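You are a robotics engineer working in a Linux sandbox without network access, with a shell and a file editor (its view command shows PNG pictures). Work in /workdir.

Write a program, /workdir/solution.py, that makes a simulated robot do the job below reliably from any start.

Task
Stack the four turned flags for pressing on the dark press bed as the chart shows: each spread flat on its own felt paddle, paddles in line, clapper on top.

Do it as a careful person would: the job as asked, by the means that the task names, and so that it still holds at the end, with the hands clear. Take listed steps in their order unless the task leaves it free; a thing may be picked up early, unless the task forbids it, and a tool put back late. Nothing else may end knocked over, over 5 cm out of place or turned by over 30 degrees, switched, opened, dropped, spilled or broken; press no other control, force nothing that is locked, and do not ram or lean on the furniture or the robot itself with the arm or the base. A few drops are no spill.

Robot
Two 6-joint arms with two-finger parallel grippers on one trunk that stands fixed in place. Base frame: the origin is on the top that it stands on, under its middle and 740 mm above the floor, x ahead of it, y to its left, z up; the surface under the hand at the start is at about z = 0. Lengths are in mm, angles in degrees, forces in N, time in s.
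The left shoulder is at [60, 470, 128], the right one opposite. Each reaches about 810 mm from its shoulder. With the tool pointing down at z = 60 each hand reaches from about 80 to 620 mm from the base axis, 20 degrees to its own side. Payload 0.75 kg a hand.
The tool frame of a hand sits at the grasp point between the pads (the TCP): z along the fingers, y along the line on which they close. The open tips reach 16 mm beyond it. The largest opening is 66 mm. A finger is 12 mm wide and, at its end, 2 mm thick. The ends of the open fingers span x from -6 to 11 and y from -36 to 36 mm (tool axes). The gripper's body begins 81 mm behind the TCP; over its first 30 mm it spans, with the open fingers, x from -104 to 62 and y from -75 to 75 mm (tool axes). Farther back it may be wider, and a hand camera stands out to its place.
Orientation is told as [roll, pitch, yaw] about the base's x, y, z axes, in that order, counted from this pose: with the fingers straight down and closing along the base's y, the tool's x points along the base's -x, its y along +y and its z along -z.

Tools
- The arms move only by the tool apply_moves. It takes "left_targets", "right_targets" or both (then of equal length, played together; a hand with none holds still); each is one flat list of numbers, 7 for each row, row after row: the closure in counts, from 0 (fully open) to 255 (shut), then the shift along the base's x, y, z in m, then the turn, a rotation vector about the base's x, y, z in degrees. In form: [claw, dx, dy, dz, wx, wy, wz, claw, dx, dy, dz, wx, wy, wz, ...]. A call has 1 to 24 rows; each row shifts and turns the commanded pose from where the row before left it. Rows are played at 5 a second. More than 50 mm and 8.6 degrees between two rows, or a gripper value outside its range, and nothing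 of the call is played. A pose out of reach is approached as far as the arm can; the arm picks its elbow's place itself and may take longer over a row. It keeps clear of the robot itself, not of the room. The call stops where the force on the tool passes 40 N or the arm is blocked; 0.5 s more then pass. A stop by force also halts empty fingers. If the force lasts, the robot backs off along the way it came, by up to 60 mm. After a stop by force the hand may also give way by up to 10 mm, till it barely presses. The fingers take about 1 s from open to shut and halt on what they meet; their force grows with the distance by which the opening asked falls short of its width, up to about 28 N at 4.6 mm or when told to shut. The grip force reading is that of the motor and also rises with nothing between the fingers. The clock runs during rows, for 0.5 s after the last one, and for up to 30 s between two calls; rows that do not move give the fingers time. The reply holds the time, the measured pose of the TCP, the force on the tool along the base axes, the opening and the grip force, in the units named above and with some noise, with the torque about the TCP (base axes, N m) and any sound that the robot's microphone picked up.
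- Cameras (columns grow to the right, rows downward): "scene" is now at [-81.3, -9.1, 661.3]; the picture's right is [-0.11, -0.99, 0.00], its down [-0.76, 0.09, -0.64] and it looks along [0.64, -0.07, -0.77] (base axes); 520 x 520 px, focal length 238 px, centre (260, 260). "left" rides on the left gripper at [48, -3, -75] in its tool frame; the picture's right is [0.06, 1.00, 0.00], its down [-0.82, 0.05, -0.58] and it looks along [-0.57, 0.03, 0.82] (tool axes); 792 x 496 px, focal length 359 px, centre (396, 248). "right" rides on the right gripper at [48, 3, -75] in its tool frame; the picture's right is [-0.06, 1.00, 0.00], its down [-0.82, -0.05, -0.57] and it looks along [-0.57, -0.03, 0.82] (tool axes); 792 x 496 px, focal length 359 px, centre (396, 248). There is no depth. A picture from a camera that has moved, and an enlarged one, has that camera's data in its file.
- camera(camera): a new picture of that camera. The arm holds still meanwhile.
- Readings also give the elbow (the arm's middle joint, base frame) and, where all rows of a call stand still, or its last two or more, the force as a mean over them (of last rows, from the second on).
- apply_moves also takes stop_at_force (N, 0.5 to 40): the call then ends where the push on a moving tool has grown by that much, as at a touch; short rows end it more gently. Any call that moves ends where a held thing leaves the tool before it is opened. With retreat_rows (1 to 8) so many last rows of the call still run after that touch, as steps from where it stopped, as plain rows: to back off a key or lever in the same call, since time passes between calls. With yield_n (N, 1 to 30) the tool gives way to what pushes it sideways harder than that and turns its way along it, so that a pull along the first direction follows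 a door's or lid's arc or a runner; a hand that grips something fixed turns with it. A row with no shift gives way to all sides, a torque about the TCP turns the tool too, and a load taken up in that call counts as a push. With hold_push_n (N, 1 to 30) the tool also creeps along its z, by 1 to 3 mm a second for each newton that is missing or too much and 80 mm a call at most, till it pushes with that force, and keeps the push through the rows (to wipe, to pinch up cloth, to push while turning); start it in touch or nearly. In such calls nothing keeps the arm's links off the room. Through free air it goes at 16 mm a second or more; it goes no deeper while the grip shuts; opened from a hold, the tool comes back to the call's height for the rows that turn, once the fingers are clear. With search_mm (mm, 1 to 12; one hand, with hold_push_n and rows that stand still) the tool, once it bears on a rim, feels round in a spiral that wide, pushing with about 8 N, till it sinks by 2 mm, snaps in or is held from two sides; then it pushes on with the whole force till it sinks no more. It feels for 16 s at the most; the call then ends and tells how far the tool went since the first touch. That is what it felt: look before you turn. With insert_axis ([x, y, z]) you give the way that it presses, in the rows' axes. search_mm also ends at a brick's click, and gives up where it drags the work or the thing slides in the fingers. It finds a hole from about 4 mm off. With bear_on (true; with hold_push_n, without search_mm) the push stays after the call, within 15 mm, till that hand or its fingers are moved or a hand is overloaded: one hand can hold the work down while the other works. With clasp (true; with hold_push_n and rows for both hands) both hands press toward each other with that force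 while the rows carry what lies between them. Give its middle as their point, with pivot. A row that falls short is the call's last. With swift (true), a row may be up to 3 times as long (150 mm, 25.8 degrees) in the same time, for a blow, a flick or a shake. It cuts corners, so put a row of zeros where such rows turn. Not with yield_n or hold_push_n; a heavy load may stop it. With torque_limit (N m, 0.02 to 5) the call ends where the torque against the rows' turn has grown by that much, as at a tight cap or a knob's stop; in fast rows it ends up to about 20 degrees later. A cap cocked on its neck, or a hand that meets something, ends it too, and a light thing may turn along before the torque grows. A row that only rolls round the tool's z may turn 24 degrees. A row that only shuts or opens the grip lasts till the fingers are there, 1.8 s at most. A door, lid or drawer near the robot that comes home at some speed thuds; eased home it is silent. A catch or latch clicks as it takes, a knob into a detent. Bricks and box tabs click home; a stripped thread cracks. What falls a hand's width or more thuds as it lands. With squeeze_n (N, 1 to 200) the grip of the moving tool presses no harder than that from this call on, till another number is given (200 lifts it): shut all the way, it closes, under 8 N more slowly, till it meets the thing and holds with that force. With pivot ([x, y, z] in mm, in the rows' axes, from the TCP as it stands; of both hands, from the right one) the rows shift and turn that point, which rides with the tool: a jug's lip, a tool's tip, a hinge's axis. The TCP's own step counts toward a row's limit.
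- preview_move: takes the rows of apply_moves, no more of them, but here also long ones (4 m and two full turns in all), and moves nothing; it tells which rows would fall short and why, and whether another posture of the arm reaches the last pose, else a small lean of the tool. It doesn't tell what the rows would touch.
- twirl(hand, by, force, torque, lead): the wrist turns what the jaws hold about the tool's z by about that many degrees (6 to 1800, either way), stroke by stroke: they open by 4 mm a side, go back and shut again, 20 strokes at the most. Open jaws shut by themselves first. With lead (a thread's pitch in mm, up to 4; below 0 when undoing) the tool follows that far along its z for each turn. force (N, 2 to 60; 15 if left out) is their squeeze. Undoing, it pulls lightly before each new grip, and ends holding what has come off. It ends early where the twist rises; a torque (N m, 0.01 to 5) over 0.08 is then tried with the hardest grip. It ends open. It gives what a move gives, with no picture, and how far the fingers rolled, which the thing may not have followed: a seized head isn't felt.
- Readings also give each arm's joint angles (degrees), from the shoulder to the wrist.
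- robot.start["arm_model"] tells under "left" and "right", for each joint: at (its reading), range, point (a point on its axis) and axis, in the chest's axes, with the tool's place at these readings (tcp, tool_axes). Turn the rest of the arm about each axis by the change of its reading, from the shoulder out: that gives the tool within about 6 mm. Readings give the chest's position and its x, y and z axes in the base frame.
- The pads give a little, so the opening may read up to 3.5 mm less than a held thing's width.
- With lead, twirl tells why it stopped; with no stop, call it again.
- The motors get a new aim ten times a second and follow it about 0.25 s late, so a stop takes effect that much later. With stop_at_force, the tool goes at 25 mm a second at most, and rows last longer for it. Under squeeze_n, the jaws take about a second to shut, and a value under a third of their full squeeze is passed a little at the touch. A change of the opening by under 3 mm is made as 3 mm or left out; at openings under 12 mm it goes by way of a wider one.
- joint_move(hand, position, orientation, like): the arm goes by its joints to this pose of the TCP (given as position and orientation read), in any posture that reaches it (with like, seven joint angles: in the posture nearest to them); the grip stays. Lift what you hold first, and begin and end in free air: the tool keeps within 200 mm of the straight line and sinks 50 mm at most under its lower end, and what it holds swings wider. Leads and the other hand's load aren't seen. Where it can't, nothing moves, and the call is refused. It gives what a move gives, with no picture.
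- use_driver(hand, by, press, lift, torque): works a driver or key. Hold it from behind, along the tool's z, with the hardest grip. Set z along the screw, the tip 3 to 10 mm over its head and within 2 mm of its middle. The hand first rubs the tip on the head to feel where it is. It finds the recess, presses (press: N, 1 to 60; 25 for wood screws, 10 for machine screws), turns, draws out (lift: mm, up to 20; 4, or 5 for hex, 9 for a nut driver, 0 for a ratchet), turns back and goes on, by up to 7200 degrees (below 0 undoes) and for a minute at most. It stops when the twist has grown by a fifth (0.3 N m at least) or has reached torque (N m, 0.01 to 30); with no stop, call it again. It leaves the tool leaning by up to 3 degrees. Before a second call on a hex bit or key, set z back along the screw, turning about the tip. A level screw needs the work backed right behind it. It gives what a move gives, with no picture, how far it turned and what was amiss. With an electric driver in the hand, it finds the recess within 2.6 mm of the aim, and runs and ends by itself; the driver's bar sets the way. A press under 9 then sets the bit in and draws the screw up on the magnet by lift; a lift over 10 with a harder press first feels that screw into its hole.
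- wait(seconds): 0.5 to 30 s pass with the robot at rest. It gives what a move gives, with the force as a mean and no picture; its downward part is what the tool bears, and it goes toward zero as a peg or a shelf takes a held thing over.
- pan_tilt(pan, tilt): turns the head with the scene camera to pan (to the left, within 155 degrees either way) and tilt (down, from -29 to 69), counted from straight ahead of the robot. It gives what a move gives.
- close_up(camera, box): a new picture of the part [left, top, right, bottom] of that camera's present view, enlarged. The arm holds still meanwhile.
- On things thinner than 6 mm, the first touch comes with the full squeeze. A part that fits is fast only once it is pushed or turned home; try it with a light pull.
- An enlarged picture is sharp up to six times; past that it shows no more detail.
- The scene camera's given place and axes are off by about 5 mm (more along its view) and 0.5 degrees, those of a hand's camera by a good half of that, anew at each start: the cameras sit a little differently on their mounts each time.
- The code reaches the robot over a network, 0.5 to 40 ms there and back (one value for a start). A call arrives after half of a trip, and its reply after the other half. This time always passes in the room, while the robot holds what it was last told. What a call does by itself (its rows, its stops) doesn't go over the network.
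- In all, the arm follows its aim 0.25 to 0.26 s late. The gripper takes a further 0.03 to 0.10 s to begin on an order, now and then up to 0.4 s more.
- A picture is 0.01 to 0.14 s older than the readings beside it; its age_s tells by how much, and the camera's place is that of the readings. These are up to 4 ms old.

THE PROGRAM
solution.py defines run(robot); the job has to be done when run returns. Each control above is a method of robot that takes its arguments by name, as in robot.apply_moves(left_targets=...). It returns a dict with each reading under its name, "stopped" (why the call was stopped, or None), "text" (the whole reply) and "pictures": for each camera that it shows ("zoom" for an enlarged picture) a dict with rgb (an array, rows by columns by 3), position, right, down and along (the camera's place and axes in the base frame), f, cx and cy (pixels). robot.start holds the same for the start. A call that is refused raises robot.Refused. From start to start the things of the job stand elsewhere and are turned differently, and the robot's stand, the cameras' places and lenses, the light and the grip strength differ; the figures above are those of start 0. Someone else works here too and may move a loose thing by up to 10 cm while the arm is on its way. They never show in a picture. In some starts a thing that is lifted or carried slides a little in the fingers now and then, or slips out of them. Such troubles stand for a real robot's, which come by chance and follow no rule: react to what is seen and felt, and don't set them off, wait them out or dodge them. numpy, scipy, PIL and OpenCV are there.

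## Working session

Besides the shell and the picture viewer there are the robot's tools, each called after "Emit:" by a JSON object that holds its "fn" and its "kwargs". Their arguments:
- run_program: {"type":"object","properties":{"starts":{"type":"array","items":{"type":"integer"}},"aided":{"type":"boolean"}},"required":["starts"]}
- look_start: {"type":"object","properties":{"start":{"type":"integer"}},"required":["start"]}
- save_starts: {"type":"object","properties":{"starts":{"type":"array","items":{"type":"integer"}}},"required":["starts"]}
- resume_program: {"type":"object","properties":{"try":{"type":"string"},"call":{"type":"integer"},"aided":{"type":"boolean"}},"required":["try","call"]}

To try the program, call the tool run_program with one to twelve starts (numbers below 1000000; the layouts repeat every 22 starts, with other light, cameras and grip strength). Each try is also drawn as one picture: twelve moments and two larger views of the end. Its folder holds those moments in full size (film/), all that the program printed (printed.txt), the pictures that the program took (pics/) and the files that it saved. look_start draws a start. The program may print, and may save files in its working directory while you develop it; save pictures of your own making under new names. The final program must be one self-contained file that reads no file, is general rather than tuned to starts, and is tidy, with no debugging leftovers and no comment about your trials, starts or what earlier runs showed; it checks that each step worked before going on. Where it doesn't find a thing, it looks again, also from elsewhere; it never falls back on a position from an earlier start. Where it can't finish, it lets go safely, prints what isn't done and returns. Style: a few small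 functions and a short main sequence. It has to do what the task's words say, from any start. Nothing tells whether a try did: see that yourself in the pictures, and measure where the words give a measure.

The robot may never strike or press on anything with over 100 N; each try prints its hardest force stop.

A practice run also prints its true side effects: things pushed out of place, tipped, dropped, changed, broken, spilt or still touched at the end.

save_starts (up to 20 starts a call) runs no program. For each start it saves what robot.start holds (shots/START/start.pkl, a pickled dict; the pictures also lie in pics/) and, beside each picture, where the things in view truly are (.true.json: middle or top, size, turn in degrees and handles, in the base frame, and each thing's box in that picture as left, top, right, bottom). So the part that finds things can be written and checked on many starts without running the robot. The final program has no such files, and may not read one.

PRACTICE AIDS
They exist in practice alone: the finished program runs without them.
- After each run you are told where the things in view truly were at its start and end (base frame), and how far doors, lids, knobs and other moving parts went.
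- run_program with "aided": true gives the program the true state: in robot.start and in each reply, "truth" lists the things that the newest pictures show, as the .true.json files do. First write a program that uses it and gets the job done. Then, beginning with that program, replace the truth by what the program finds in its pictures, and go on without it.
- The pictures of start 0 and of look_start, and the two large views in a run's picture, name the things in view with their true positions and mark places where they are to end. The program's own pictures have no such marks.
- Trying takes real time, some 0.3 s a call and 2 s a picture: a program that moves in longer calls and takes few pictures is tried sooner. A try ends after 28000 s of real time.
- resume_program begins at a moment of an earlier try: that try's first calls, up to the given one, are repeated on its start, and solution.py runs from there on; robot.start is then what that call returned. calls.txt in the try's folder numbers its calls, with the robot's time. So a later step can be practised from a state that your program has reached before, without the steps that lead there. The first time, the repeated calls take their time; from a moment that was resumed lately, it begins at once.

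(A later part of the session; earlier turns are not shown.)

```bash
cd /workdir && cat src/c_arm.py src/d_cell.py
```

```text
# ---------------------------------------------------------------- arms

JOINTS = [0, 1, 3, 4, 5, 6]                           # the joints that move, of the seven read
SAG = np.array([0, 1.0, 0.35, 0, 0, 0])               # how far gravity draws each past its aim
PLAY = np.array([0.12, 0.8, 0.4, 0.15, 0.18, 0.12])   # how far friction holds each back
JOINT_DOUBT = np.array([0.5, 0.6, 0.6, 2, 1.2, 3])    # how far a joint may be from its reading
DRIFT = np.array([3, 3, 2.5, 0.35, 0.35, 0.35])       # what that leaves unexplained, per 300 mm
ELBOW_ROOM = 513                                      # beyond this y an elbow is too near the side wall
WIDEST = 66
TIPS = pose(z=16)                                     # the hand, seen from between its fingertips
FINGER = np.array([*product((-6, 5), (0, 3), [-16]), *product((-21, 22), (5.5, 38), [42])])
RACK = np.array([*product((-25, 28), (7, 60), (43, 60))])
BODY = np.array([*product((-62, 20, 104), (-75, 0, 75), [81]), *product((-70, -40), (-20, 20), [60])])


def moving_parts(gap):
    """The corners of both fingers and of the racks that carry them."""
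    return np.array([(part + (0, gap / 2, 0)) * (1, side, 1) for part in (FINGER, RACK) for side in (-1, 1)])


def fingertip_error(picture, mount):
    """How far from their given place the open fingertips appear to the hand's camera."""
    view, brightness = View(picture, np.eye(4), mount), cv2.GaussianBlur(picture["rgb"], (0, 0), 0.8).max(2)
    corners, rays = np.array([[-6, -33, -16], [-6, 33, -16]]), []
    for side, (column, row) in zip((-1, 1), view.project(corners).astype(int) - (45, 35)):
        window = brightness[row:row + 95, column:column + 90]
        dark = np.uint8(window < min(0.45 * np.percentile(window, 85), 75))
        labels = cv2.connectedComponents(cv2.morphologyEx(dark, cv2.MORPH_OPEN, np.ones((2, 2))))[1]
        rows, columns = np.nonzero(labels == np.bincount(labels[labels > 0], minlength=1).argmax())
        tip = (rows + side * columns / 2).argmin()
        rays.append(mount[:3, :3] @ [*((column + columns[tip], row + rows[tip]) - view.centre) / view.focus, 1])
    depths = np.linalg.lstsq(np.c_[-rays[0], rays[1]], corners[1] - corners[0], rcond=None)[0]
    return mount[:3, 3] + depths @ rays / 2 - corners.mean(0)


class Arm:
    """One arm: its kinematics, moves that allow for friction, and its true pose as seen."""

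    def __init__(self, robot, side):
        self.robot, self.side = robot, side
        model, chest = robot.start["arm_model"][side], robot.start["chest position"]
        self.home, self.limits, self.axes, self.pivots = (
            np.array(model[key], float)[JOINTS] for key in ("at", "range", "axis", "point"))
        self.axes /= norm(self.axes, axis=1)[:, None]
        self.pivots += chest
        self.at_home = self.read_pose(robot.start)
        self.mount = inv(self.at_home) @ camera_pose(robot.start["pictures"][side])
        self.tip_errors = []
        self.load = self.origin = None         # what it holds, and where that lay
        self.grip = self.first_grip = None     # the hand's pose on the load, now and when taken
        self.opening, self.way = WIDEST, np.array([0, 1, 1, 0, 0, 0])
        self.error = np.zeros(12)    # of each joint, then of the hand as a twist
        self.doubt = self.first_doubt = spread(*JOINT_DOUBT, 5, 5, 5, 0.4, 0.4, 0.4)
        self.read(robot.start)
        self.forget_aim()

    def read_pose(self, reply):
        roll, pitch, yaw = reply[self.side + "_orientation"]
        return pose(*reply[self.side + "_position"], yaw, pitch, roll)

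    def read(self, reply):
        self.joints = np.array(reply[self.side + "_joint angles"])[JOINTS]
        self.gap, self.squeeze = reply[self.side + "_finger_gap"], reply[self.side + "_finger_force"]
        self.refine(self.read_pose(reply))

    def refine(self, hand):
        joints = self.solve(hand, self.joints)
        if abs(joints - self.joints).max() < 2:
            self.joints = joints

    @property
    def holding(self):
        return self.gap > 1 and self.squeeze > 6

    def forward(self, joints):
        """The hand's pose at these joint angles, and its twist for one degree of each."""
        chain, axes, pivots = np.eye(4), [], []
        for axis, pivot, angle in zip(self.axes, self.pivots, joints - self.home):
            axes.append(chain[:3, :3] @ axis)
            pivots.append(apply(chain, pivot))
            turn = rotation(axis * angle)
            chain = chain @ frame(pivot - turn @ pivot, turn)
        hand = chain @ self.at_home
        return hand, np.c_[np.radians(np.cross(axes, hand[:3, 3] - pivots)), axes].T

    def elbow(self, joints):
        waist, shoulder = (rotation(axis * angle) for axis, angle in zip(self.axes, (joints - self.home)[:2]))
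        return self.pivots[1] + waist @ shoulder @ (self.pivots[2] - self.pivots[1])

    def solve(self, hand, joints):
        for _ in range(15):
            now, jacobian = self.forward(joints)
            step = np.linalg.lstsq(jacobian, between(now, hand), rcond=None)[0]
            joints = joints + np.clip(step, -25, 25)
            if abs(step).max() < 0.01:
                return joints
        return np.full(6, np.nan)

    def pose_at(self, joints):
        """Where the hand truly is at these readings, going by what its camera has seen."""
        return nudged(self.forward(joints + self.error[:6])[0], self.error[6:])

    @property
    def pose(self):
        return self.pose_at(self.joints)

    def joints_for(self, hand, margin=(1, 1, 4, 1, 1, 1)):
        """The readings at which the hand truly has this pose, or None if it is out of reach."""
        x, y, z = apply(hand, (0, 0, 200)) - self.pivots[1]
        if norm((x, y, z)) > 630:
            return None
        bearing = np.degrees(np.arctan2(y, x))
        waist, roll = self.axes[0, 2] * np.array([bearing, wrapped(bearing - heading(hand))])
        joints = self.solve(nudged(hand, -self.error[6:]), np.array([waist, 15, 80, 0, 85, roll])) - self.error[:6]
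        joints[5] = wrapped(joints[5])
        inside = (joints > self.limits[:, 0] + margin) & (joints < self.limits[:, 1] - margin)
        return joints if inside.all() else None

    def view(self):
        picture = self.robot.camera(camera=self.side)["pictures"][self.side]
        self.refine(camera_pose(picture) @ inv(self.mount))
        if self.gap > WIDEST - 1 and norm(error := fingertip_error(picture, self.mount)) < 9:
            self.tip_errors.append(error)
        view = View(picture, self.pose, pose(*-np.median(self.tip_errors or [np.zeros(3)], 0)) @ self.mount)
        for part in moving_parts(self.gap):
            view.mask(apply(self.pose, part))
        return view

    @property
    def error_effect(self):
        return np.c_[self.forward(self.joints)[1], np.eye(6)]

    @property
    def pose_doubt(self):
        return self.error_effect @ self.doubt @ self.error_effect.T

    def learn(self, correction, remaining):
        """Put a correction of the hand's pose down to errors of the joints (a Kalman step)."""
        gain = self.doubt @ self.error_effect.T @ inv(self.pose_doubt)
        self.doubt = self.doubt - gain @ (self.pose_doubt - remaining) @ gain.T
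        self.error = self.error + gain @ correction

    def forget_aim(self):
        """Estimate the commanded joints anew, after the robot has changed them by itself."""
        self.aim = self.joints - SAG + PLAY * self.way

    def play(self, twists, **options):
        """Play rows of shifts and turns; a stop is trouble."""
        rows = [[round(255 * (1 - self.opening / WIDEST)), *twist[:3] / 1000, *twist[3:]] for twist in twists]
        for first in range(0, len(rows), 24):
            targets = {self.side + "_targets": np.ravel(rows[first:first + 24]).tolist()}
            reply = self.robot.apply_moves(**targets, **options)
            self.read(reply)
            if reply["stopped"]:
                self.forget_aim()
                raise Trouble(f"the {self.side} arm was stopped: {reply['stopped']}")

    def line(self, start, hand, stride=30, pivot=(0, 0, 0)):
        """Joint angles that take a point of the hand along a straight line, gently at both ends."""
        goal = self.joints_for(hand)
        if goal is None:
            return None
        first, last = (apply(self.forward(joints)[0], pivot) for joints in (start, goal))
        change, path = goal - start, []
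        count = int(max(norm(last - first) / stride, norm([change[0] - change[5], *change[3:5] / 2]) / 5.5)) + 1
        for part in (1 - np.cos(np.linspace(0, np.pi, count + 1)[1:])) / 2:
            axes = self.forward(start + part * change)[0][:3, :3]
            path.append(self.solve(frame(first + part * (last - first) - axes @ pivot, axes), start + part * change))
        if np.isnan(path).any() or max(self.elbow(one)[1] for one in path) > max(ELBOW_ROOM, self.elbow(start)[1] + 2):
            return None
        return path

    def follow(self, hand, stride, pivot=(0, 0, 0), **options):
        """Play a line to the pose, each joint aimed past its friction; returns the joints' miss."""
        path = self.line(self.joints, hand, stride, pivot)
        if path is None:
            raise Trouble(f"the {self.side} arm can't reach {hand[:3, 3].round()}")
        twists, last = [], self.joints
        for joints in path:
            moving = abs(joints - last) > 0.12
            self.way, last = np.where(moving, np.sign(joints - last), self.way), np.where(moving, joints, last)
            aim = np.where(moving, joints - SAG + PLAY * self.way, self.aim)
            twist, self.aim = between(self.forward(self.aim)[0], self.forward(aim)[0]), aim
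            parts = int(max(norm(twist[:3]) / 49, norm(twist[3:]) / 8.5)) + 1
            twists += [twist / parts] * parts
        travelled = sum(norm(twist[:3]) / 300 + norm(twist[3:]) / 90 for twist in twists)
        self.doubt = self.doubt + travelled * spread(*np.zeros(6), *DRIFT)
        self.play(twists, **options)
        return self.joints - path[-1]

    def move(self, hand, stride=30, within=12, pivot=(0, 0, 0)):
        """Go straight to the pose, and correct what is left down to about `within` mm."""
        for _ in range(4):
            lag = self.follow(hand, stride, pivot)
            self.aim = self.aim + 0.6 * lag.clip(-1.5, 1.5)
            miss = between(self.pose, hand)
            miss = max(norm(miss[:3]), 2.5 * norm(miss[3:]))
            if miss > 20:
                self.forget_aim()
                raise Trouble(f"the {self.side} arm fell short of {hand[:3, 3].round()}")
            if miss < within:
                return

    def press(self, force, rows):
        """Let the hand sink until it bears on what is below."""
        before = self.pose
        self.play([np.zeros(6)] * rows, hold_push_n=force, insert_axis=[0, 0, -1])
        self.aim = self.solve(raised(self.forward(self.aim)[0], (self.pose - before)[2, 3]), self.aim)

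    def fingers(self, opening):
        if opening != self.opening:
            self.opening = opening
            self.play([np.zeros(6)])


# ---------------------------------------------------------------- knowing where things are

WORK_AREA = (90, 530, -640, 600)    # least and greatest x, least and greatest y
SCENE_DOUBT = spread(4, 4, 6, 0.5, 0.5, 0.3)
IN_HAND = spread(1, 0.4, 0.8, 0.3, 2, 0.4)
HOVER = 75
CRUMPLED = 3.5                      # how far the edges of a handled flag may be from straight
OTHER_TURNS = {"paddle": (0, 180), "clapper": (0, 90)}
# A flag's print: its two hues against the table's, and the spread of its brightness.
PRINTS = dict(deer=(-0.07, -0.1, 0.4), holly=(0.75, 1.5, 0.08), star=(-0.27, -0.16, 0.04), forest=(-0.25, -0.28, 0.64))
# Hand poses from which to look for what the scene camera doesn't show.
LOOKOUTS = [("right", pose(370, -500, 130, 90)), ("right", pose(260, -500, 130, 90)), ("right", pose(200, -330, 220)),
            ("right", pose(200, -60, 220)), ("left", pose(200, 170, 220)), ("left", pose(300, 400, 220))]


def has_print(view, flag, things):
    """Whether the view shows this flag's own print inside its outline."""
    inner = apply(flag.pose, np.vstack([flag.shape.rim * part for part in (0.3, 0.5, 0.6, 0.7, 0.8, 0.85)]))
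    outer = apply(flag.pose, np.vstack([points + 4 * normal for points, normal in flag.shape.lines]))
    inner, outer = (points[view.shows(points + (0, 0, 1), things)] for points in (inner, outer))
    if min(len(inner), len(outer)) < 6:
        return False
    table = np.median(sample(view.colours, view.project(outer)) - ground(things, outer, flag.place[2] - 7)[1], 0)
    colours = sample(view.colours, view.project(inner)) - table
    seen = (*np.median(colours, 0)[:2], np.ptp(np.percentile(colours[:, 2], (20, 90))))
    unlike = {name: norm(np.subtract(expected, seen)) for name, expected in PRINTS.items()}
    return min(unlike, key=unlike.get) == flag.kind and unlike[flag.kind] < (0.8 if flag.kind == "holly" else 0.25)


def levelled(thing, things, eye, limit):
    """The thing's pose, laid flat on what is below it if it is well supported and tilts less than the limit."""
    heights = ground(things, apply(thing.pose, [*product((-8, 8), (-8, 8), [0])]), thing.place[2] - 3)[0]
    if not thing.shape.boxes or np.ptp(heights) > 1 or tilt(thing.pose) > limit or abs(thing.place[2] - heights[0]) > 8:
        return thing.pose
    ray = thing.place - eye
    return pose(*thing.place + ray * (heights[0] - thing.place[2]) / ray[2], heading(thing.pose))


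def find(view, things, kind, height, area=WORK_AREA, count=1, camera_doubt=STEADY, give=1):
    """Up to `count` things of a kind that the view shows in the area, at about this height."""
    found, carrier = [], view.carrier
    for start in candidates(view, things, kind, height, area, count + 2):
        tries = [Thing(kind, start @ pose(yaw=turn), give) for turn in OTHER_TURNS.get(kind, [0])]
        for thing in tries:
            slack = FLAT if kind in (*CHART_ORDER, "board") else FREE
            thing.pose = fit(view, things + found + [thing], {thing: slack}, camera_doubt)[2][thing]
            view.carrier = carrier
        thing = max(tries, key=lambda one: 3 * one.matched - one.shown)
        taken = any(norm(other.place - thing.place) < 45 for other in things + found if other.kind == kind)
        real = has_print(view, thing, things) if kind in PRINTS else -15 < ground(things, thing.place)[0] - height < 8
        if thing.matched >= max(20, 0.65 * thing.shown) and real and not taken:
            thing.pose = levelled(thing, things, view.eye, 4)
            found.append(thing)
    return sorted(found, key=lambda one: one.shown - 2 * one.matched)[:count]


def around(place, radius):
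    return place[0] - radius, place[0] + radius, place[1] - radius, place[1] + radius


def usual_slack(thing):
    return KNOWN if tilt(thing.pose) < 0.8 else FREE / 4


class Cell:
    """The robot, and what it knows of the things in front of it."""

    def __init__(self, robot):
        self.robot, self.right, self.left = robot, Arm(robot, "right"), Arm(robot, "left")
        self.board = self.bed = self.scene_camera = self.tiles = None
        self.stack = []    # what has been put on the bed for good, lowest first
        self.loose = []
        self.bed_pushed = 0

    @property
    def things(self):
        return [thing for thing in (self.board, self.bed) if thing] + self.stack + self.loose

    def besides(self, thing):
        return [other for other in self.things if other is not thing]

    @property
    def top(self):
        """The uppermost rigid part of the stack."""
        return [thing for thing in (self.bed, *self.stack) if thing.shape.boxes][-1]

    def overview(self):
        """The work area as the scene camera sees it, joined from three enlarged pictures."""
        if self.tiles is None:
            self.robot.pan_tilt(pan=0, tilt=58)
            picture = self.robot.camera(camera="scene")["pictures"]["scene"]
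            self.scene_camera = camera_pose(picture)
            pixels = View(picture, self.scene_camera, np.eye(4)).project([*product((140, 530), (-610, 590), [0])])
            size = int(max(np.ptp(pixels, axis=0) / (3, 1))) + 1
            left, top = ((pixels.min(0) + pixels.max(0)) / 2 - (1.5 * size, size / 2)).astype(int).tolist()
            self.tiles = [[left + k * size, top, left + (k + 1) * size, top + size] for k in range(3)]
        tiles = [self.robot.close_up(camera="scene", box=box)["pictures"]["zoom"] for box in self.tiles]
        rgb = tiles[0]["rgb"] * 1.0
        for tile in tiles[1:]:
            rgb = np.hstack([rgb, tile["rgb"] * np.median((rgb[:, -1] + 1) / (tile["rgb"][:, 0] + 1.0), 0)])
        return View({**tiles[0], "rgb": rgb}, self.scene_camera, np.eye(4))

    def survey(self):
        """Find everything anew with the scene camera."""
        self.park(self.left)
        self.park(self.right)
        view, first, self.loose = self.overview(), self.board is None, []
        if first:
            self.find_board(view)
        self.find_stack(view)
        for kind in ("paddle", "clapper", *CHART_ORDER):
            self.find_loose(view, kind)
        if first:
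            slacks = {thing: usual_slack(thing) / 4 + spread(7, 7, 0, 0, 0, 1) for thing in self.things}
            self.adopt(fit(view, self.things, slacks, SCENE_DOUBT)[2])
            self.scene_camera = view.carrier

    def find_board(self, view):
        """Find the board, and by its known size correct the scene camera's given pose."""
        for board in find(view, [], "board", 0, camera_doubt=SCENE_DOUBT):
            board.pose = fit(view, [board], {board: spread(15, 15, 0.1, 0.03, 0.03, 4)}, SCENE_DOUBT)[2][board]
            self.board = board
        if self.board is None:
            raise Trouble("the board is not to be seen")

    def find_stack(self, view):
        """Find the bed, carry the stack along if the bed has moved, and strike off what is not on it."""
        beds = find(view, [self.board], "bed", 12)
        if not beds:
            raise Trouble("the press bed is not to be seen")
        now, self.bed = beds[0].pose, self.bed or beds[0]
        now = now @ pose(yaw=90 * round(wrapped(heading(self.bed.pose) - heading(now)) / 90))
        for thing in self.stack:
            thing.pose = now @ inv(self.bed.pose) @ thing.pose
        self.bed.pose = now
        while self.stack:
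            last = self.stack[-1]
            seen = fit(view, self.things, {last: FLAT})[2][last]
            if last.confirmed and norm(between(last.pose, seen)) < 6:
                break
            self.stack.pop()

    def find_loose(self, view, kind, area=WORK_AREA):
        """Find what is missing of a kind: on the table, on the board, or on the stack."""
        on_top = self.top.place[2] + self.top.shape.boxes[0][3] - 2 * (kind in PRINTS)
        levels = [(0, area), (12, area), (on_top, around(self.bed.place, 130))]
        for give, (height, where) in product((1, CRUMPLED), levels) if kind in PRINTS else product([1], levels[1:]):
            missing = (4 if kind == "paddle" else 1) - sum(thing.kind == kind for thing in self.things)
            self.loose += find(view, self.things, kind, height, where, missing, give=give) if missing else []

    def nearest(self, kind, place):
        """The loose thing of a kind that is nearest to a place; the hands look for it if none is known."""
        for side, lookout in (*LOOKOUTS, (None, None)):
            if known := [thing for thing in self.loose if thing.kind == kind]:
                return min(known, key=lambda thing: norm(thing.place - place))
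            if side:
                self.travel(arm := getattr(self, side), lookout)
                self.find_loose(self.look(arm), kind, around(apply(lookout, (100, 0, 0)), 220))
        raise Trouble(f"no {kind} is to be seen")

    def adopt(self, poses):
        """Take over fitted poses; what lay flat keeps its height."""
        for thing, seen in poses.items():
            if thing.confirmed:
                thing.pose = seen if tilt(thing.pose) > 0.8 else pose(*seen[:2, 3], thing.place[2], heading(seen))

    def look(self, arm, target=None):
        """Take a picture with the hand; correct by it the poses of the arm and of the things near it."""
        view = arm.view()
        if arm.load:
            self.see_load(arm, view)
        slacks = {thing: usual_slack(thing) for thing in self.besides(arm.load)}
        slacks[self.top] = FLAT
        others = [thing for thing in slacks if thing is not target]
        if target:
            slacks[target] = FREE if target.shape.boxes else FLAT
        for doubt in (arm.doubt, arm.doubt + arm.first_doubt / 4, arm.doubt + arm.first_doubt):
            arm.doubt, view.carrier = doubt, arm.pose
            correction, remaining, poses = fit(view, self.things, slacks, arm.pose_doubt)
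            if sum(thing.matched for thing in others) >= 0.45 * sum(thing.shown for thing in others) - 10:
                break
        else:
            raise Trouble(f"the {arm.side} hand's picture doesn't show things where they were")
        arm.learn(correction, remaining)
        self.adopt({thing: poses[thing] for thing in others[1:] if norm(thing.place - arm.pose[:3, 3]) < 220})
        if target and target.confirmed and target.shape.boxes:
            target.pose = poses[target]
        elif target:
            self.adopt({target: poses[target]})
        return view

    def see_load(self, arm, view):
        """Measure by its felt how a paddle sits between the pads, which let it slide and swing but not twist."""
        load, axes = arm.load, arm.pose[:3, :3]
        load.pose = arm.pose @ inv(arm.grip)
        if load.kind != "paddle":
            return
        felt = Thing("felt", arm.pose @ inv(arm.first_grip))
        lever = felt.place - apply(arm.pose, (0, 0, -16))
        effect = np.block([[axes, np.radians(np.cross(axes.T, lever)).T], [0 * axes, axes]])
        for scale in (1, 12):
            seen = fit(view, [felt], {felt: scale * effect @ IN_HAND @ effect.T})[2][felt]
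            load.matched, load.shown = felt.matched, felt.shown
            if felt.confirmed:
                load.pose, arm.grip = seen, inv(seen) @ arm.pose
                return
        raise Trouble("the paddle has slipped in the fingers")

    def locate(self, arm, thing):
        """Bring a thing's pose up to date with the hand's camera; returns how far it changed."""
        before, others = thing.pose, self.besides(thing)
        view = self.look(arm, thing)
        if not thing.confirmed:
            found = find(view, others, thing.kind, thing.place[2], around(thing.place, 125), give=thing.give)
            if not found:
                raise Trouble(f"the {thing.kind} is not where it was")
            thing.pose = found[0].pose
        thing.pose = levelled(thing, others, view.eye, 2.5)
        return norm(between(before, thing.pose))

    def height_along(self, start, end, width, but=None):
        """The highest thing within some width of a straight way."""
        return ground(self.besides(but), np.linspace(start[:3, 3], end[:3, 3], 30), margin=width)[0].max()

    def travel(self, arm, hand):
        """Take the empty hand to a pose, over whatever stands on the way and with the other arm clear."""
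        if hand[1, 3] * arm.pivots[1, 1] < 400 * 470:
            self.park(self.left if arm is self.right else self.right)
        here = arm.pose
        if norm(between(here, hand)[[0, 1, 5]]) > 20:
            safe = self.height_along(here, hand, 70) + 45
            for end in (here, hand):
                if end[2, 3] < safe - 5:
                    arm.move(raised(end, safe - end[2, 3]))
        if arm.line(arm.joints, hand) is None:
            arm.move(pose(360, (here[1, 3] + hand[1, 3]) / 2, 200))
        arm.move(hand)

    def park(self, arm):
        rest = pose(340, np.sign(arm.pivots[1, 1]) * 450, 290)
        if norm(between(arm.pose, rest)) > 40:
            self.travel(arm, rest)

    def approach(self, arm, thing, grip):
        """Bring the open hand close over a grip on the thing; False if the thing turns out to have moved."""
        for height, allowed in ((HOVER, 20), (25, 8)):
            self.travel(arm, thing.pose @ grip @ pose(z=height))
            arm.fingers(WIDEST)
            if self.locate(arm, thing) > allowed:
                return False
        return True
```

```bash
cd /workdir && cat src/e_task.py; cat dev/hook.py; cat tmp/sum.sh tmp/ed.py
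```

```text
# ---------------------------------------------------------------- choosing how to take things

HOLDS = {"paddle": (-82, 3, 30), "clapper": (0, 36, 26)}   # the fingertips' x and z on it, its width there
PINCH = 22                                                 # the opening that gathers a fold of a flag
PINCHES = [pose(8, yaw=turn) @ TIPS for turn in (90, -90)]
COMFORT = (5, 5, 26, 5, 5, 4)                              # how far plans stay from the joints' limits
POSTS = ((60, 470, 60), (60, -470, 60), (0, 10, 40))       # the robot's own columns: x, y, radius
MOST_PUSH = 42                                             # the bed has to stay within 50 of its place


def in_room(cell, points):
    """Whether the points stay off the wall, the chart and the robot's own columns."""
    x, y, z = apply(inv(cell.board.pose), points).T
    return (y.max() < 530 and (x - z / 5).max() < 185
            and all(norm(points[:, :2] - post[:2], axis=1).min() > post[2] for post in POSTS))


def hand_points(gap):
    parts = moving_parts(gap)
    blends = [share * parts[:, None] + (1 - share) * parts[:, :, None] for share in (0.2, 0.4)]
    return np.vstack([np.reshape(blends, (-1, 3)), BODY])


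def has_room(cell, thing, hand, gap):
    """Whether the hand, at work on a thing, touches nothing else."""
    points = apply(hand, hand_points(gap))
    return in_room(cell, points) and (points[:, 2] > ground(cell.besides(thing), points, margin=4)[0] - 3).all()


def fits(cell, thing, where, margin):
    """Whether the thing, put there, would keep a margin to the others."""
    there = Thing(thing.kind, where)
    return all(np.min(one.distance(other.rim), initial=99) > margin
               for neighbour in cell.besides(thing)[1:] for one, other in ((there, neighbour), (neighbour, there)))


def carrying(cell, thing, start, goal):
    """A thing's poses over start and goal, high enough to pass over what lies between."""
    height = max(cell.height_along(start, goal, 100, thing), start[2, 3]) + (20 if thing.kind in HOLDS else 65)
    return [raised(where, height - where[2, 3]) for where in (start, goal)]


def effort(cell, arm, thing, start, grip, goal):
    """How awkward it is for an arm to take a thing by this grip from start to goal; inf if it can't."""
    gap = HOLDS[thing.kind][2] + 24 if thing.kind in HOLDS else PINCH
    hands = [where @ grip for where in (start, goal, *carrying(cell, thing, start, goal))]
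    joints = [arm.joints_for(hand, COMFORT) for hand in hands + [hand @ pose(z=HOVER) for hand in hands[:2]]]
    if any(one is None for one in joints) or not all(has_room(cell, thing, hand, gap) for hand in hands[:2]):
        return np.inf
    if max(arm.elbow(one)[1] for one in joints) > ELBOW_ROOM - 6:
        return np.inf
    path = arm.line(joints[2], hands[3], pivot=inv(grip)[:3, 3])
    points = np.vstack([BODY, apply(inv(grip), thing.shape.rim)])
    if path is None or not all(in_room(cell, apply(arm.pose_at(one), points)) for one in path):
        return np.inf
    return len(path) + tilt(grip) - grip[0, 0]


def best_way(cell, arm, thing, start, goals):
    """The easiest grip and goal for an arm, or None."""
    x, z, _ = HOLDS[thing.kind]
    for lean in (0, 12, 24, 35):
        tips = pose(x - lean / 5 * (thing.kind == "paddle"), 0, z + lean / 15)
        ways = [(tips @ pose(yaw=turn, pitch=pitch) @ TIPS, goal)
                for turn, pitch, goal in product((0, 180), {lean, -lean}, goals)]
        efforts = [effort(cell, arm, thing, start, *way) for way in ways]
        if min(efforts) < np.inf:
            return ways[np.argmin(efforts)]
    return None


def plan_move(cell, thing, goals):
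    """Arm, grip and goal: straight onto the stack, or else to a free place that the right arm reaches."""
    if way := best_way(cell, cell.right, thing, thing.pose, goals):
        return cell.right, *way
    spots = product(range(200, 400, 20), range(-100, 101, 20), (0, 90, -90, 180))
    for x, y, yaw in sorted(spots, key=lambda spot: np.hypot(spot[0] - 60, 470 + abs(spot[1])) + abs(spot[2]) / 3):
        spot = pose(x, y, 12, yaw) @ pose(-HOLDS[thing.kind][0])
        if cell.board.distance(spot[:3, 3])[0] < -50 and fits(cell, thing, spot, 15):
            for arm in (cell.left, cell.right):
                way = best_way(cell, arm, thing, thing.pose, [spot])
                if way and best_way(cell, cell.right, thing, spot, goals):
                    return arm, *way
    raise Trouble(f"no hand can take the {thing.kind}")


# ---------------------------------------------------------------- handling

def take_hold(arm, thing, grip, least_gap, most_gap):
    if not least_gap < arm.gap < most_gap:
        raise Trouble(f"the fingers didn't get hold of the {thing.kind}")
    held = inv(thing.pose) @ arm.pose
    if thing.kind in HOLDS:    # the pads have drawn it in line
        held = frame(held[:3, 3] * (1, 0, 1), grip[:3, :3])
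    arm.load, arm.origin, arm.grip, arm.first_grip = thing, thing.pose, held, held


def check_load(cell, arm):
    if not arm.holding:
        raise Trouble(f"the {arm.load.kind} has slipped out of the fingers")
    cell.look(arm)


def carry(cell, arm, goal):
    """Lift the load and take it over a goal."""
    start, end = carrying(cell, arm.load, arm.pose @ inv(arm.grip), goal)
    arm.move(start @ arm.grip, 15)
    check_load(cell, arm)
    arm.move(end @ arm.grip, 20, pivot=inv(arm.grip)[:3, 3])


def let_go(arm):
    """Open the fingers a little, rise, and open them fully."""
    arm.fingers(HOLDS[arm.load.kind][2] + 20 if arm.load and arm.load.kind in HOLDS else max(PINCH, arm.opening))
    arm.load = None
    arm.move(arm.pose @ pose(z=60), 15)
    arm.fingers(WIDEST)


def move_rigid(cell, arm, thing, grip, goal):
    """Pick up a paddle or the clapper and set it down at a goal, given as a function."""
    width = HOLDS[thing.kind][2]
    if not cell.approach(arm, thing, grip):
        return
    arm.fingers(width + 24)
    arm.move(thing.pose @ grip, 10, within=2)
    arm.fingers(0)
    take_hold(arm, thing, grip, width - 5, width + 5)
    carry(cell, arm, goal())
    for height in (12, 5):
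        check_load(cell, arm)
        arm.move(raised(goal(), height) @ arm.grip, 8, within=1.5)
    arm.press(2, 4)
    thing.pose = goal()
    let_go(arm)
    cell.locate(arm, thing)


def touch_down(arm, hand, force):
    """Set the fingertips on a flag, squarely and with a steady push."""
    arm.move(raised(hand, 10), 10, within=1.5)
    arm.follow(raised(hand, 2.5), 4)
    arm.press(force, 4)


def move_flag(cell, arm, flag, grip, goal):
    """Pinch up a fold of a flag, and lay the flag down: first its tip, then its base."""
    if not cell.approach(arm, flag, grip):
        return
    arm.fingers(PINCH)
    touch_down(arm, flag.pose @ grip, 7)
    arm.opening = 0
    arm.press(7, 5)
    take_hold(arm, flag, grip, 0.8, 9)
    carry(cell, arm, goal() @ pose(-30))
    check_load(cell, arm)
    arm.move(goal() @ pose(6, z=20) @ arm.grip, 8, within=2.5)
    arm.follow(raised(goal(), 2) @ arm.grip, 4)
    flag.pose, flag.give = goal(), CRUMPLED
    let_go(arm)
    cell.locate(arm, flag)


def slide_flag(cell, arm, flag, grip, goal):
    """Slide a flag to a goal under the shut fingertips."""
    if not cell.approach(arm, flag, grip):
        return
    arm.fingers(0)
    touch_down(arm, flag.pose @ grip, 3)
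    arm.follow(goal @ inv(flag.pose) @ arm.pose, 6, hold_push_n=3)
    flag.pose = goal
    let_go(arm)
    cell.locate(arm, flag)


def free_flag(cell, flag):
    """Slide a flag that can't be pinched where it lies to the nearest place where it can."""
    arm, points = cell.right, flag.shape.rim[::3] * 0.7
    points = points[np.argsort(-cell.bed.distance(apply(flag.pose, points))[0])]
    grips = [pose(*point, turn) @ TIPS for point in points[:3] for turn in range(0, 360, 30)]
    flags = [other.rim for other in cell.loose if other is not flag]
    for distance, angle in product(range(20, 101, 10), range(0, 360, 15)):
        goal = pose(*apply(pose(yaw=angle), (distance, 0, 0))) @ flag.pose
        rim = apply(goal, flag.shape.rim)
        apart = all(norm(rim[:, None] - other, axis=2).min() > 8 for other in flags)
        if apart and np.ptp(ground(cell.things, rim, margin=12)[0]) < 1 and has_room(cell, flag, goal @ PINCHES[0], PINCH + 20):
            for grip in grips:
                if effort(cell, arm, flag, flag.pose, grip, goal) < np.inf:
                    return slide_flag(cell, arm, flag, grip, goal)
    raise Trouble(f"the {flag.kind} flag can't be got at")


def shift_bed(cell):
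    """Push the bed a little farther onto the board if it might tip, or if it lies over flags."""
    arm, bed = cell.right, cell.bed
    free = [flag for flag in cell.loose if flag.kind in PRINTS and has_room(cell, flag, flag.pose @ PINCHES[0], PINCH)]
    if len(free) == 4 and cell.board.distance(bed.place)[0] < -30:
        return
    inward = cell.board.place - bed.place
    turn = max(range(0, 360, 90), key=lambda yaw: (bed.pose @ pose(yaw=yaw))[:3, 0] @ inward)
    push = 0
    while push + cell.bed_pushed < MOST_PUSH and fits(cell, bed, bed.pose @ pose(yaw=turn) @ pose(push + 2), 2):
        push += 2
    if push < 10:
        return
    if not cell.approach(arm, bed, pose(yaw=turn) @ pose(-120, z=8) @ TIPS):
        raise Trouble("the bed has moved")
    start = bed.pose
    side = pose(*bed.place[:2], 20, heading(bed.pose) + turn) @ pose(-95 - 8) @ TIPS
    arm.move(side @ pose(-15), 10, within=2)
    cell.bed_pushed += push
    arm.move(side @ pose(push), 6, within=4)
    arm.move(side @ pose(push - 15), 10)
    let_go(arm)
    cell.survey()
    if norm(bed.place - start[:3, 3]) < push / 2:
        cell.bed_pushed -= push / 2
        raise Trouble("the bed didn't give way")


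# ---------------------------------------------------------------- the job

TRIES = 14
LAYERS = [kind for flag in CHART_ORDER for kind in ("paddle", flag)] + ["clapper"]


def seat(cell, kind, turn=0):
    """Where the next layer belongs: flags in the middle of the felt, the rest in line with what is below."""
    offset = pose(9, z=24) if cell.top is cell.bed else pose(16.7, z=10.7) if kind in PRINTS else pose(z=13)
    return cell.top.pose @ offset @ pose(yaw=turn)


def seated(cell, thing):
    """Whether the thing lies flat and in line on the stack."""
    turns = (0, 180) if thing.kind == "clapper" else (0,)
    errors = [between(np.eye(4), inv(seat(cell, thing.kind, turn)) @ thing.pose) for turn in turns]
    allowed = (12, 6, 4, 3, 3, 10) if thing.kind in PRINTS else (4, 3, 3, 2.5, 2.5, 2.5)
    return any((abs(error) < allowed).all() for error in errors)


def add_layer(cell, kind):
    """Bring the next thing onto the stack, until a look shows that it sits there."""
    thing = cell.nearest(kind, seat(cell, kind)[:3, 3])
    for _ in range(6):
        if seated(cell, thing):
            cell.loose.remove(thing)
            cell.stack.append(thing)
            return
        if kind in PRINTS:
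            efforts = [effort(cell, cell.right, thing, thing.pose, grip, seat(cell, kind)) for grip in PINCHES]
            if min(efforts) == np.inf:
                free_flag(cell, thing)
            else:
                move_flag(cell, cell.right, thing, PINCHES[np.argmin(efforts)], lambda: seat(cell, kind))
        else:
            goals = [seat(cell, kind, turn) for turn in ((0, 180) if kind == "clapper" else (0,))]
            arm, grip, goal = plan_move(cell, thing, goals)
            below = cell.top if any(goal is one for one in goals) else cell.board
            offset = inv(below.pose) @ goal
            move_rigid(cell, arm, thing, grip, lambda: below.pose @ offset)
    raise Trouble(f"the {kind} doesn't come to sit on the stack")


def make_safe(cell, arm):
    """Put back what the hand still holds, and lift the hand clear."""
    try:
        if arm.load and arm.holding:
            height = cell.height_along(arm.pose, arm.origin, 150, arm.load) + 25
            for where in (arm.pose @ inv(arm.grip), arm.origin):
                arm.move(raised(where, height - where[2, 3]) @ arm.grip, 20, pivot=inv(arm.grip)[:3, 3])
            arm.move(raised(arm.origin, 1) @ arm.grip, 8, within=3)
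    except Trouble as trouble:
        print("While putting back:", trouble)
    if arm.pose[2, 3] < 220:
        let_go(arm)


def run(robot):
    cell = Cell(robot)
    for _ in range(TRIES):
        try:
            for arm in (cell.left, cell.right):
                make_safe(cell, arm)
            cell.survey()
            if len(cell.stack) == len(LAYERS):
                print("The stack is complete.")
                return
            if not cell.stack:
                shift_bed(cell)
            for kind in LAYERS[len(cell.stack):]:
                add_layer(cell, kind)
        except (Trouble, robot.Refused) as trouble:
            print("Looking again:", trouble)
    print("Not stacked:", ", ".join(LAYERS[len(cell.stack):]))


import pickle
np.set_printoptions(precision=1,suppress=True,linewidth=200)
SYM=dict(bed=90,clapper=180,board=180)
def true_things(r):
    T=[]
    for t in r.get('truth',[]):
        c=np.array(t['centre'],float); nm=t['name']
        if 'paddle' in nm: o=Thing('paddle',pose(c[0],c[1],c[2]-7,t['yaw']+90)@pose(18))
        elif 'bed' in nm: o=Thing('bed',pose(c[0],c[1],c[2]-12,t['yaw']))
        elif 'board' in nm: o=Thing('board',pose(c[0],c[1],0,t['yaw']+90))
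        elif 'clapper' in nm: o=Thing('clapper',pose(c[0],c[1],c[2]-28,t['yaw']+90))
        elif 'flag' in nm:
            C=np.array(t['own_corners'][:3]); m=C.mean(0); d=m-C[2]; o=Thing(nm.split()[1],pose(m[0],m[1],m[2]-1,np.degrees(np.arctan2(d[1],d[0]))))
        else: continue
        o.raw=t; T.append(o)
    return T
class Log:
    def __init__(s,robot): s.r=robot; s.start=robot.start; s.Refused=robot.Refused; s.log=[('start',{},robot.start)]; s.last=robot.start; s.f=open('dev.txt','w'); s.T=true_things(robot.start); s.looks=[]
    def __getattr__(s,n):
        def f(**k):
            r=getattr(s.r,n)(**k); s.log.append((n,k,r)); s.last=r if 'time_s' in r else s.last
            if r.get('pictures'): s.T=true_things(r)
            if r.get('stopped') or r.get('sound'): s.say('!!',r.get('stopped'),r.get('sound'))
            return r
        return f
    def say(s,*a): print(len(s.log)-1,'t%.0f'%s.last['time_s'],*a,file=s.f,flush=True)
    def save(s): pickle.dump(s.log,open('log.pkl','wb')); pickle.dump(s.looks,open('looks.pkl','wb'))
def brief(p): return '(%.0f %.0f %.0f|%.0f t%.1f)'%(*p[:3,3],heading(p),tilt(p))
def versus(rb,t):
    O=[o for o in rb.T if o.kind==t.kind]
    if not O: return ''
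    o=min(O,key=lambda o:norm(o.place-t.place)); e=t.place-o.place
    return 'err[%.0f %.0f %.0f|%.0f] T%s %s'%(*e,wrapped(heading(t.pose)-heading(o.pose),SYM.get(t.kind,360)),o.raw.get('tilt',''),o.raw.get('lies_open',''))
def wrap(owner,name,after=None,before=None):
    old=owner[name] if isinstance(owner,dict) else getattr(owner,name)
    def new(*a,**k):
        c=before(*a,**k) if before else None
        try: r=old(*a,**k)
        except Trouble as e: LOG.say('  xx',name,e); raise
        if after: after(c,r,*a,**k)
        return r
    owner.__setitem__(name,new) if isinstance(owner,dict) else setattr(owner,name,new)
def keep(c,arm,view,target):
    LOG.looks.append(dict(call=len(LOG.log)-1,side=arm.side,carrier=view.carrier,mount=view.mount,gap=arm.gap,target=c.things.index(target) if target in c.things else None,things=[(t.kind,t.pose,t.matched,t.shown) for t in c.things]))
def looked(p,v,c,arm,target=None):
    target=target or arm.load; keep(c,arm,v,target); O=c.besides(target)
    LOG.say('  look',arm.side[0],between(p,arm.pose),'%d/%d'%(sum(t.matched for t in O),sum(t.shown for t in O)),*([target.kind,'%d/%d'%(target.matched,target.shown),brief(target.pose),versus(LOG,target)] if target else []))
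wrap(Cell,'look',looked,lambda c,arm,target=None:arm.pose)
wrap(Cell,'survey',lambda p,r,c:LOG.say('survey stack',len(c.stack),*[t.kind[:3]+brief(t.pose) for t in c.things]))
wrap(Arm,'move',lambda n,r,a,h,*x,**k:LOG.say('    move',a.side[0],brief(h),'n%d'%(len(LOG.log)-n),between(a.pose,h),'F',np.array(LOG.last[a.side+'_contact_force']).round()),lambda *a,**k:len(LOG.log))
wrap(Arm,'press',lambda n,r,a,*x,**k:LOG.say('    press',brief(a.pose),'gap',a.gap,'F',LOG.last[a.side+'_contact_force']))
G=globals()
for nm in ('move_rigid','move_flag','slide_flag'):
    wrap(G,nm,None,lambda c,arm,t,g,goal,nm=nm:LOG.say(nm,arm.side,t.kind,brief(t.pose),'grip',brief(g),'to',brief(goal() if callable(goal) else goal)))
wrap(G,'take_hold',lambda p,r,arm,*a:LOG.say('  hold gap',arm.gap))
wrap(G,'check_load',lambda p,r,c,arm:LOG.say('  grip change',between(p,arm.grip),'gap',arm.gap),lambda c,arm:arm.grip)
wrap(G,'add_layer',lambda p,r,c,kind:LOG.say('DONE',kind,len(c.stack)))
wrap(G,'seated',lambda p,r,c,t:LOG.say('  seated',r,between(np.eye(4),inv(seat(c,t.kind))@t.pose)) if norm(t.place-c.top.place)<80 else 0)
def flagtruth(name):
    O=[t for t in LOG.T if t.kind==name]; P=[t for t in LOG.T if t.kind=='paddle']
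    if not O or not P: return '?'
    o=O[0]; P=min(P,key=lambda t:norm(t.place-o.place+(0,0,13)))
    return '%s %s'%(apply(inv(P.pose),o.raw['own_corners'][:3]).round().astype(int).tolist(),o.raw['lies_open'])
wrap(Cell,'locate',lambda p,r,c,arm,t:LOG.say('  RES',t.kind,flagtruth(t.kind)) if t.kind in PRINTS and t.place[2]>30 else 0)
TRIES=5
_run=run
def run(robot):
    global LOG
    LOG=Log(robot)
    try: _run(LOG)
    except BaseException:
        import traceback; LOG.say(traceback.format_exc()); print('CRASH')
    finally: LOG.save()
#!/bin/bash
# brief account of runs
for d in /workdir/runs/$1*; do echo "== $(basename $d)"; grep -E "RES|xx|!!|Error|hold gap [0-9]\.|seated False|slide_|shift" $d/dev.txt | grep -v "xx add_layer\|xx move_flag\|xx move_rigid" | uniq -f2 | cut -c1-${2:-120} | head -${3:-30}; grep DONE $d/dev.txt | tail -1; done
def sub(p,*pairs):
    p='/workdir/src/'+p; s=open(p).read()
    for a,b in pairs:
        assert s.count(a)==1,(p,a,s.count(a))
        s=s.replace(a,b)
    open(p,'w').write(s)
def cut(p,start,end,new):
    p='/workdir/src/'+p; s=open(p).read(); a=s.index(start); b=s.index(end,a) if end else len(s)
    open(p,'w').write(s[:a]+new+s[b:])
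```

```bash
cd /workdir && ls runs | tail -12; cat dev/e9.py; for d in runs/023*; do echo == $d; grep -n -B6 '!!' $d/dev.txt | cut -c1-170 | head -32; done
```

```text
021_start9
022_start12
022_start5
022_start9
023_start24
023_start25
023_start29
023_start30
023_start31
023_start32
023_start33
023_start34
BEDS=[(326,-260),(315,-247),(378,-262),(325,-221),(321,-222),(357,-235),(319,-247),(312,-238)]
CONF=[(22,8,5),(30,4,5),(30,10,5),(38,2,5),(30,4,2.5),(22,4,2.5),(16,10,4),(38,8,3)]
def corners(name,ref,off):
    LOG.camera(camera='right'); O=[t for t in LOG.T if t.kind==name]
    if not O: return None,0
    return apply(inv(ref),np.array(O[0].raw['own_corners'][:3])+off),O[0].raw['lies_open']
def desc(C,o):
    if C is None: return '?'
    b=C[1]-C[0]; m=C[:2].mean(0); d=m-C[2]
    return 'z%s by %.0f ay %.0f len %.0f mid%s %s'%(C[:,2].round().astype(int),np.degrees(np.arctan2(-b[0],b[1])),np.degrees(np.arctan2(d[1],d[0])),norm(d[:2]),C.mean(0)[:2].round().astype(int),o)
def _run(robot):
    b=[t for t in LOG.T if t.kind=='bed'][0].place[:2]; n=int(np.argmin(norm(np.array(BEDS)-b,axis=1)))
    cell=Cell(robot); cell.survey(); arm=cell.right
    for rnd in range(2):
      for i,name in enumerate(CHART_ORDER):
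        c=(n*4+i+n//2)%8; op,x,force=CONF[c]
        try:
            flag=cell.nearest(name,np.zeros(3)); grip=pose(x,yaw=90)@TIPS
            if not has_room(cell,flag,flag.pose@grip,op): continue
            cell.approach(arm,flag,grip); off=flag.place-[t for t in LOG.T if t.kind==name][0].place; off[2]=0; goal=flag.pose
            arm.fingers(op); touch_down(arm,flag.pose@grip,force); arm.opening=0; t0=LOG.last['time_s']; arm.press(force,5); T=LOG.last['time_s']-t0
            take_hold(arm,flag,grip,-1,19); arm.move(raised(arm.pose,65),15); g=(arm.gap,arm.squeeze)
            h=desc(*corners(name,arm.pose@pose(z=-16,yaw=-90),off))
            arm.move(goal@pose(-30,0,65)@arm.grip,15); arm.move(goal@pose(6,0,20)@arm.grip,8,within=2.5); arm.follow(raised(goal,2)@arm.grip,4)
            arm.fingers(op); let_go(arm)
            LOG.say('RES',rnd,c,CONF[c],name[:2],'T%.0f'%T,g,'|',h,'|',desc(*corners(name,goal,off)))
            O=[t for t in LOG.T if t.kind==name][0]; flag.pose=pose(*(O.place+off)[:2],0,heading(O.pose)); flag.give=CRUMPLED
        except Trouble as e: LOG.say('RES',rnd,c,name,e); let_go(arm)
== runs/023_start24
68-97 t128 RES 1 0 (22, 8, 5) de T6 (2.0, 9.1) | z[ -3   2 -42] by 16 ay -11 len 74 mid[ 2 13] 0.8 | z[15 17  1] by 4 ay -0 len 96 mid[2 3] 1.0
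69-98 t130     move r (258 -395 91|89 t0.0) n1 [-1.8  1.5 -2.2 -0.   0.7 -0.1] F [ 7.  2. -0.]
70-99 t130   look r [-1.4  3.8 -0.3  0.2  0.3 -0.2] 313/341 holly 55/68 (255 -396 0|-2 t0.0) err[-7 2 0|-1] T 1.0
71-100 t131     move r (259 -396 41|88 t0.0) n1 [ 0.3 -1.4 -1.1 -0.  -0.2 -0. ] F [0. 0. 4.]
72-101 t131   look r [ 1.1 -0.6  3.8 -0.3  0.2  0. ] 102/107 holly 64/65 (256 -397 0|-1 t0.0) err[-6 1 0|0] T 1.0
73-103 t134     move r (260 -397 26|89 t0.0) n1 [-0.2 -1.   0.2  0.2 -0.3  0.1] F [-0.  1.  4.]
74:104 t135 !! stopped in row 2 (right hand): the force on the tool passed its limit at 44 N (the readings are from after the stop); the commanded pose is now the measure
--
89-124 t164 RES 1 2 (30, 10, 5) st T6 (2.6, 6.1) | z[ -6 -14 -44] by -4 ay 4 len 75 mid[-3  3] 0.7 | z[5 0 1] by -7 ay 0 len 90 mid[3 1] 0.92
90-125 t166     move r (249 -521 91|74 t0.0) n1 [-1.6 -0.7 -2.9  0.3  0.5 -0. ] F [ 7. -1. -1.]
91-126 t166   look r [-5.1 -1.4  3.2 -0.6  0.4 -0.3] 269/328 forest 64/68 (245 -521 0|-16 t0.0) err[-9 -2 0|0] T 1.0
92-127 t167     move r (247 -522 41|74 t0.0) n1 [-0.3  1.7 -2.4  0.1 -0.   0.2] F [2. 0. 4.]
93-128 t167   look r [ 0.  -2.2 -2.1  0.3  0.  -0. ] 181/213 forest 56/61 (245 -521 0|-16 t0.0) err[-10 -2 0|1] T 1.0
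94-133 t172     move r (247 -522 26|74 t0.0) n4 [-1.7  1.4 -1.4  0.5  0.4 -0.2] F [ 0. -7. 32.]
95:134 t173 !! stopped in row 3 (right hand): the force on the tool passed its limit at 62 N (the readings are from after the stop); the commanded pose is now the measure
== runs/023_start25
94-140 t186 RES 1 6 (16, 10, 4) st T2 (0.0, 25.7) | z[-69 -69 -71] by -9 ay -6 len 94 mid[-11   1] 1.0 | z[1 1 0] by -8 ay -6 len 95 mid[0 2] 1.0
95-141 t188     move r (255 -521 91|72 t0.0) n1 [-1.1 -1.2 -3.1  0.4  0.8 -0.5] F [ 7.  0. -2.]
96-142 t188   look r [-7.7 -3.3  7.1 -1.1  0.5 -0.6] 282/323 forest 64/68 (249 -519 0|-17 t0.0) err[-3 2 0|1] T 1.0
97-143 t190     move r (256 -521 41|73 t0.0) n1 [ 0.7  1.2 -1.9 -0.   0.1  0.4] F [0. 0. 4.]
98-144 t190   look r [ 1.1 -2.5 -0.4  0.1  0.2  0.1] 121/181 forest 53/59 (247 -519 0|-16 t0.0) err[-4 2 0|1] T 1.0
99-149 t195     move r (255 -521 26|74 t0.0) n4 [-2.5  0.5 -1.9  0.3  0.5  0. ] F [ 2. -1. 40.]
100:150 t196 !! stopped in row 2 (right hand): the force on the tool passed its limit at 42 N (the readings are from after the stop); the commanded pose is now the measur
== runs/023_start29
55-79 t96 RES 1 1 (30, 4, 5) de T2 (1.9, 23.8) | z[-19 -16 -62] by -2 ay 3 len 38 mid[ 3 -1] 0.56 | z[1 1 1] by -1 ay 1 len 95 mid[ 0 -1] 1.0
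56-80 t98     move r (289 -382 91|87 t0.0) n1 [-0.4  0.7 -3.6 -0.2  0.6 -0.1] F [ 8.  2. -1.]
57-81 t98   look r [-3.4  0.3  5.9 -1.1  0.6 -0.3] 240/290 holly 66/68 (277 -383 0|-3 t0.0) err[16 12 0|0] T 1.0
58-82 t99     move r (287 -384 41|87 t0.0) n1 [ 0.8 -1.1 -1.6 -0.2  0.   0.1] F [0. 2. 4.]
59-83 t99   look r [-0.9 -4.2  0.  -0.   0.1  0. ] 73/108 holly 60/61 (277 -383 0|-2 t0.0) err[16 13 0|1] T 1.0
60-86 t102     move r (287 -383 26|88 t0.0) n2 [-0.9  0.5 -1.1  0.   0.4 -0.1] F [-5. -4. 21.]
61:87 t103 !! stopped in row 3 (right hand): the force on the tool passed its limit at 41 N (the readings are from after the stop); the commanded pose is now the measured
== runs/023_start30
45-66 t85     move r (262 -513 41|73 t0.0) n1 [ 0.9  0.3 -0.6  0.   0.   0.1] F [1. 0. 4.]
46-67 t85   look r [ 0.6 -0.6 -0.5  0.2  0.  -0.1] 169/179 forest 57/61 (254 -511 -0|-17 t0.0) err[2 8 0|-0] T 1.0
47-69 t87     move r (261 -514 26|73 t0.0) n1 [-0.5  0.1  0.7 -0.1 -0.2  0.2] F [-1. -1.  4.]
48-71 t90     press (262 -514 21|73 t0.1) gap 22.1 F [1.8, -2.5, 6.2]
49-72 t96     press (262 -514 21|73 t0.1) gap 1.6 F [2.7, 0.6, 8.4]
50-72 t96   hold gap 1.6
51:73 t98 !! stopped in row 3 (right hand): the held thing left the tool; the commanded pose is now the measured one None
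--
70-97 t130     move r (274 -387 41|92 t0.0) n1 [ 0.9 -0.2 -1.   0.  -0.3  0.1] F [0. 1. 4.]
71-98 t130   look r [ 2.5 -0.2 -1.7  0.1  0.3 -0.1] 114/116 holly 58/60 (264 -387 0|1 t0.0) err[-2 10 0|1] T 1.0
72-100 t132     move r (274 -387 26|91 t0.0) n1 [-0.1  0.5  0.2 -0.2 -0.1  0. ] F [ 1. -1.  5.]
73-102 t135     press (276 -386 21|91 t0.2) gap 15.8 F [1.8, 0.8, 5.3]
74-103 t141     press (276 -386 21|91 t0.3) gap 3.4 F [2.9, 0.4, 7.8]
75-103 t141   hold gap 3.4
76:104 t143 !! stopped in row 4 (right hand): the held thing left the tool; the commanded pose is now the measured one None
== runs/023_start31
== runs/023_start32
58-86 t112     move r (389 -505 41|93 t0.0) n1 [-0.9 -1.2  0.   0.1 -0.1 -0.6] F [2. 0. 3.]
59-87 t112   look r [ 0.5 -2.5  0.2  0.1  0.   0. ] 150/177 deer 60/60 (379 -506 0|3 t0.0) err[-7 -1 0|-0] T 1.0
60-89 t114     move r (389 -506 26|93 t0.0) n1 [-0.5  1.   0.   0.  -0.2 -0.2] F [2. 1. 4.]
61-91 t116     press (389 -507 20|93 t0.3) gap 16.2 F [2.1, -1.1, 10.1]
62-92 t123     press (389 -507 20|93 t0.3) gap 0.0 F [-1.0, -1.1, 7.3]
63-92 t123   hold gap 0.0
64:93 t124 !! stopped in row 4 (right hand): the held thing left the tool; the commanded pose is now the measured one None
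--
87-119 t159 RES 1 0 (22, 8, 5) st T6 (2.5, 4.8) | z[ 16   8 -29] by 15 ay -5 len 77 mid[-5 10] 0.75 | z[15 10  1] by 1 ay -9 len 92 mid[3 2] 0.97
88-120 t161     move r (247 -523 91|74 t0.0) n1 [-1.7  1.4 -2.4  0.2  0.8 -0.2] F [ 8. -1. -1.]
89-121 t161   look r [-1.6 -4.1  3.1 -0.6  0.6  0.1] 262/316 forest 57/68 (244 -522 0|-17 t0.0) err[-10 -0 0|-1] T 1.0
90-122 t162     move r (248 -523 41|73 t0.0) n1 [-1.1 -1.3 -1.5  0.1  0.2  0.1] F [ 0. -2.  4.]
91-123 t162   look r [-2.7 -5.6  3.4 -0.5  0.2  0.1] 147/192 forest 55/62 (244 -522 0|-15 t0.0) err[-10 -1 0|1] T 1.0
92-128 t167     move r (248 -523 26|75 t0.0) n4 [-1.6  1.5 -1.4  0.2  0.4 -0.3] F [-0. -4. 27.]
93:129 t168 !! stopped in row 3 (right hand): the force on the tool passed its limit at 47 N (the readings are from after the stop); the commanded pose is now the measure
== runs/023_start33
68-100 t127 RES 1 3 (38, 2, 5) de T3 (2.9, 32.1) | z[ -9  -7 -36] by 1 ay -1 len 37 mid[1 1] 0.51 | z[1 1 1] by 1 ay -0 len 81 mid[ 0 -1] 0.95
69-101 t129     move r (265 -394 91|87 t0.0) n1 [ 0.4  1.1 -1.8 -0.1  0.4  0.3] F [ 6.  1. -2.]
70-102 t129   look r [-4.4 -1.5  1.5 -0.4  0.5 -0.1] 281/300 holly 61/68 (261 -395 0|-3 t0.0) err[3 4 0|-0] T 1.0
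71-103 t130     move r (265 -395 41|87 t0.0) n1 [ 0.5 -0.6 -1.   0.1 -0.3 -0.4] F [0. 1. 5.]
72-104 t130   look r [-3.8 -0.9  5.  -0.3  0.4  0.1] 112/117 holly 63/64 (262 -396 0|-2 t0.0) err[3 4 0|1] T 1.0
73-109 t135     move r (266 -396 26|88 t0.0) n4 [-2.   0.1 -2.   0.   0.5  0.1] F [-1. -1. 36.]
74:110 t136 !! stopped in row 3 (right hand): the force on the tool passed its limit at 58 N (the readings are from after the stop); the commanded pose is now the measure
== runs/023_start34
88-129 t166 RES 1 1 (30, 4, 5) st T6 (2.6, 6.7) | z[ -5 -15 -27] by 10 ay -0 len 70 mid[1 2] 0.6 | z[11  6  7] by 2 ay 2 len 90 mid[4 0] 1.0
89-130 t168     move r (260 -525 91|73 t0.0) n1 [-0.9  1.  -4.4  0.3  0.8 -0.1] F [ 8. -1. -0.]
90-131 t168   look r [-8.2 -2.3  8.1 -0.6  0.6  0.4] 283/362 forest 62/68 (246 -523 0|-17 t0.0) err[-7 -4 0|0] T 1.0
91-132 t170     move r (256 -526 41|73 t0.0) n1 [ 0.2  1.2 -1.9 -0.1  0.   0.3] F [1. 0. 5.]
92-133 t170   look r [-3.2 -2.4 -1.  -0.2 -0.2 -0.1] 139/196 forest 54/60 (245 -523 0|-17 t0.0) err[-8 -3 0|0] T 1.0
93-138 t175     move r (255 -526 26|73 t0.0) n4 [-1.6  0.6 -1.5  0.3  0.4 -0.1] F [-2. -5. 20.]
94:139 t176 !! stopped in row 3 (right hand): the force on the tool passed its limit at 48 N (the readings are from after the stop); the commanded pose is now the measure
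```

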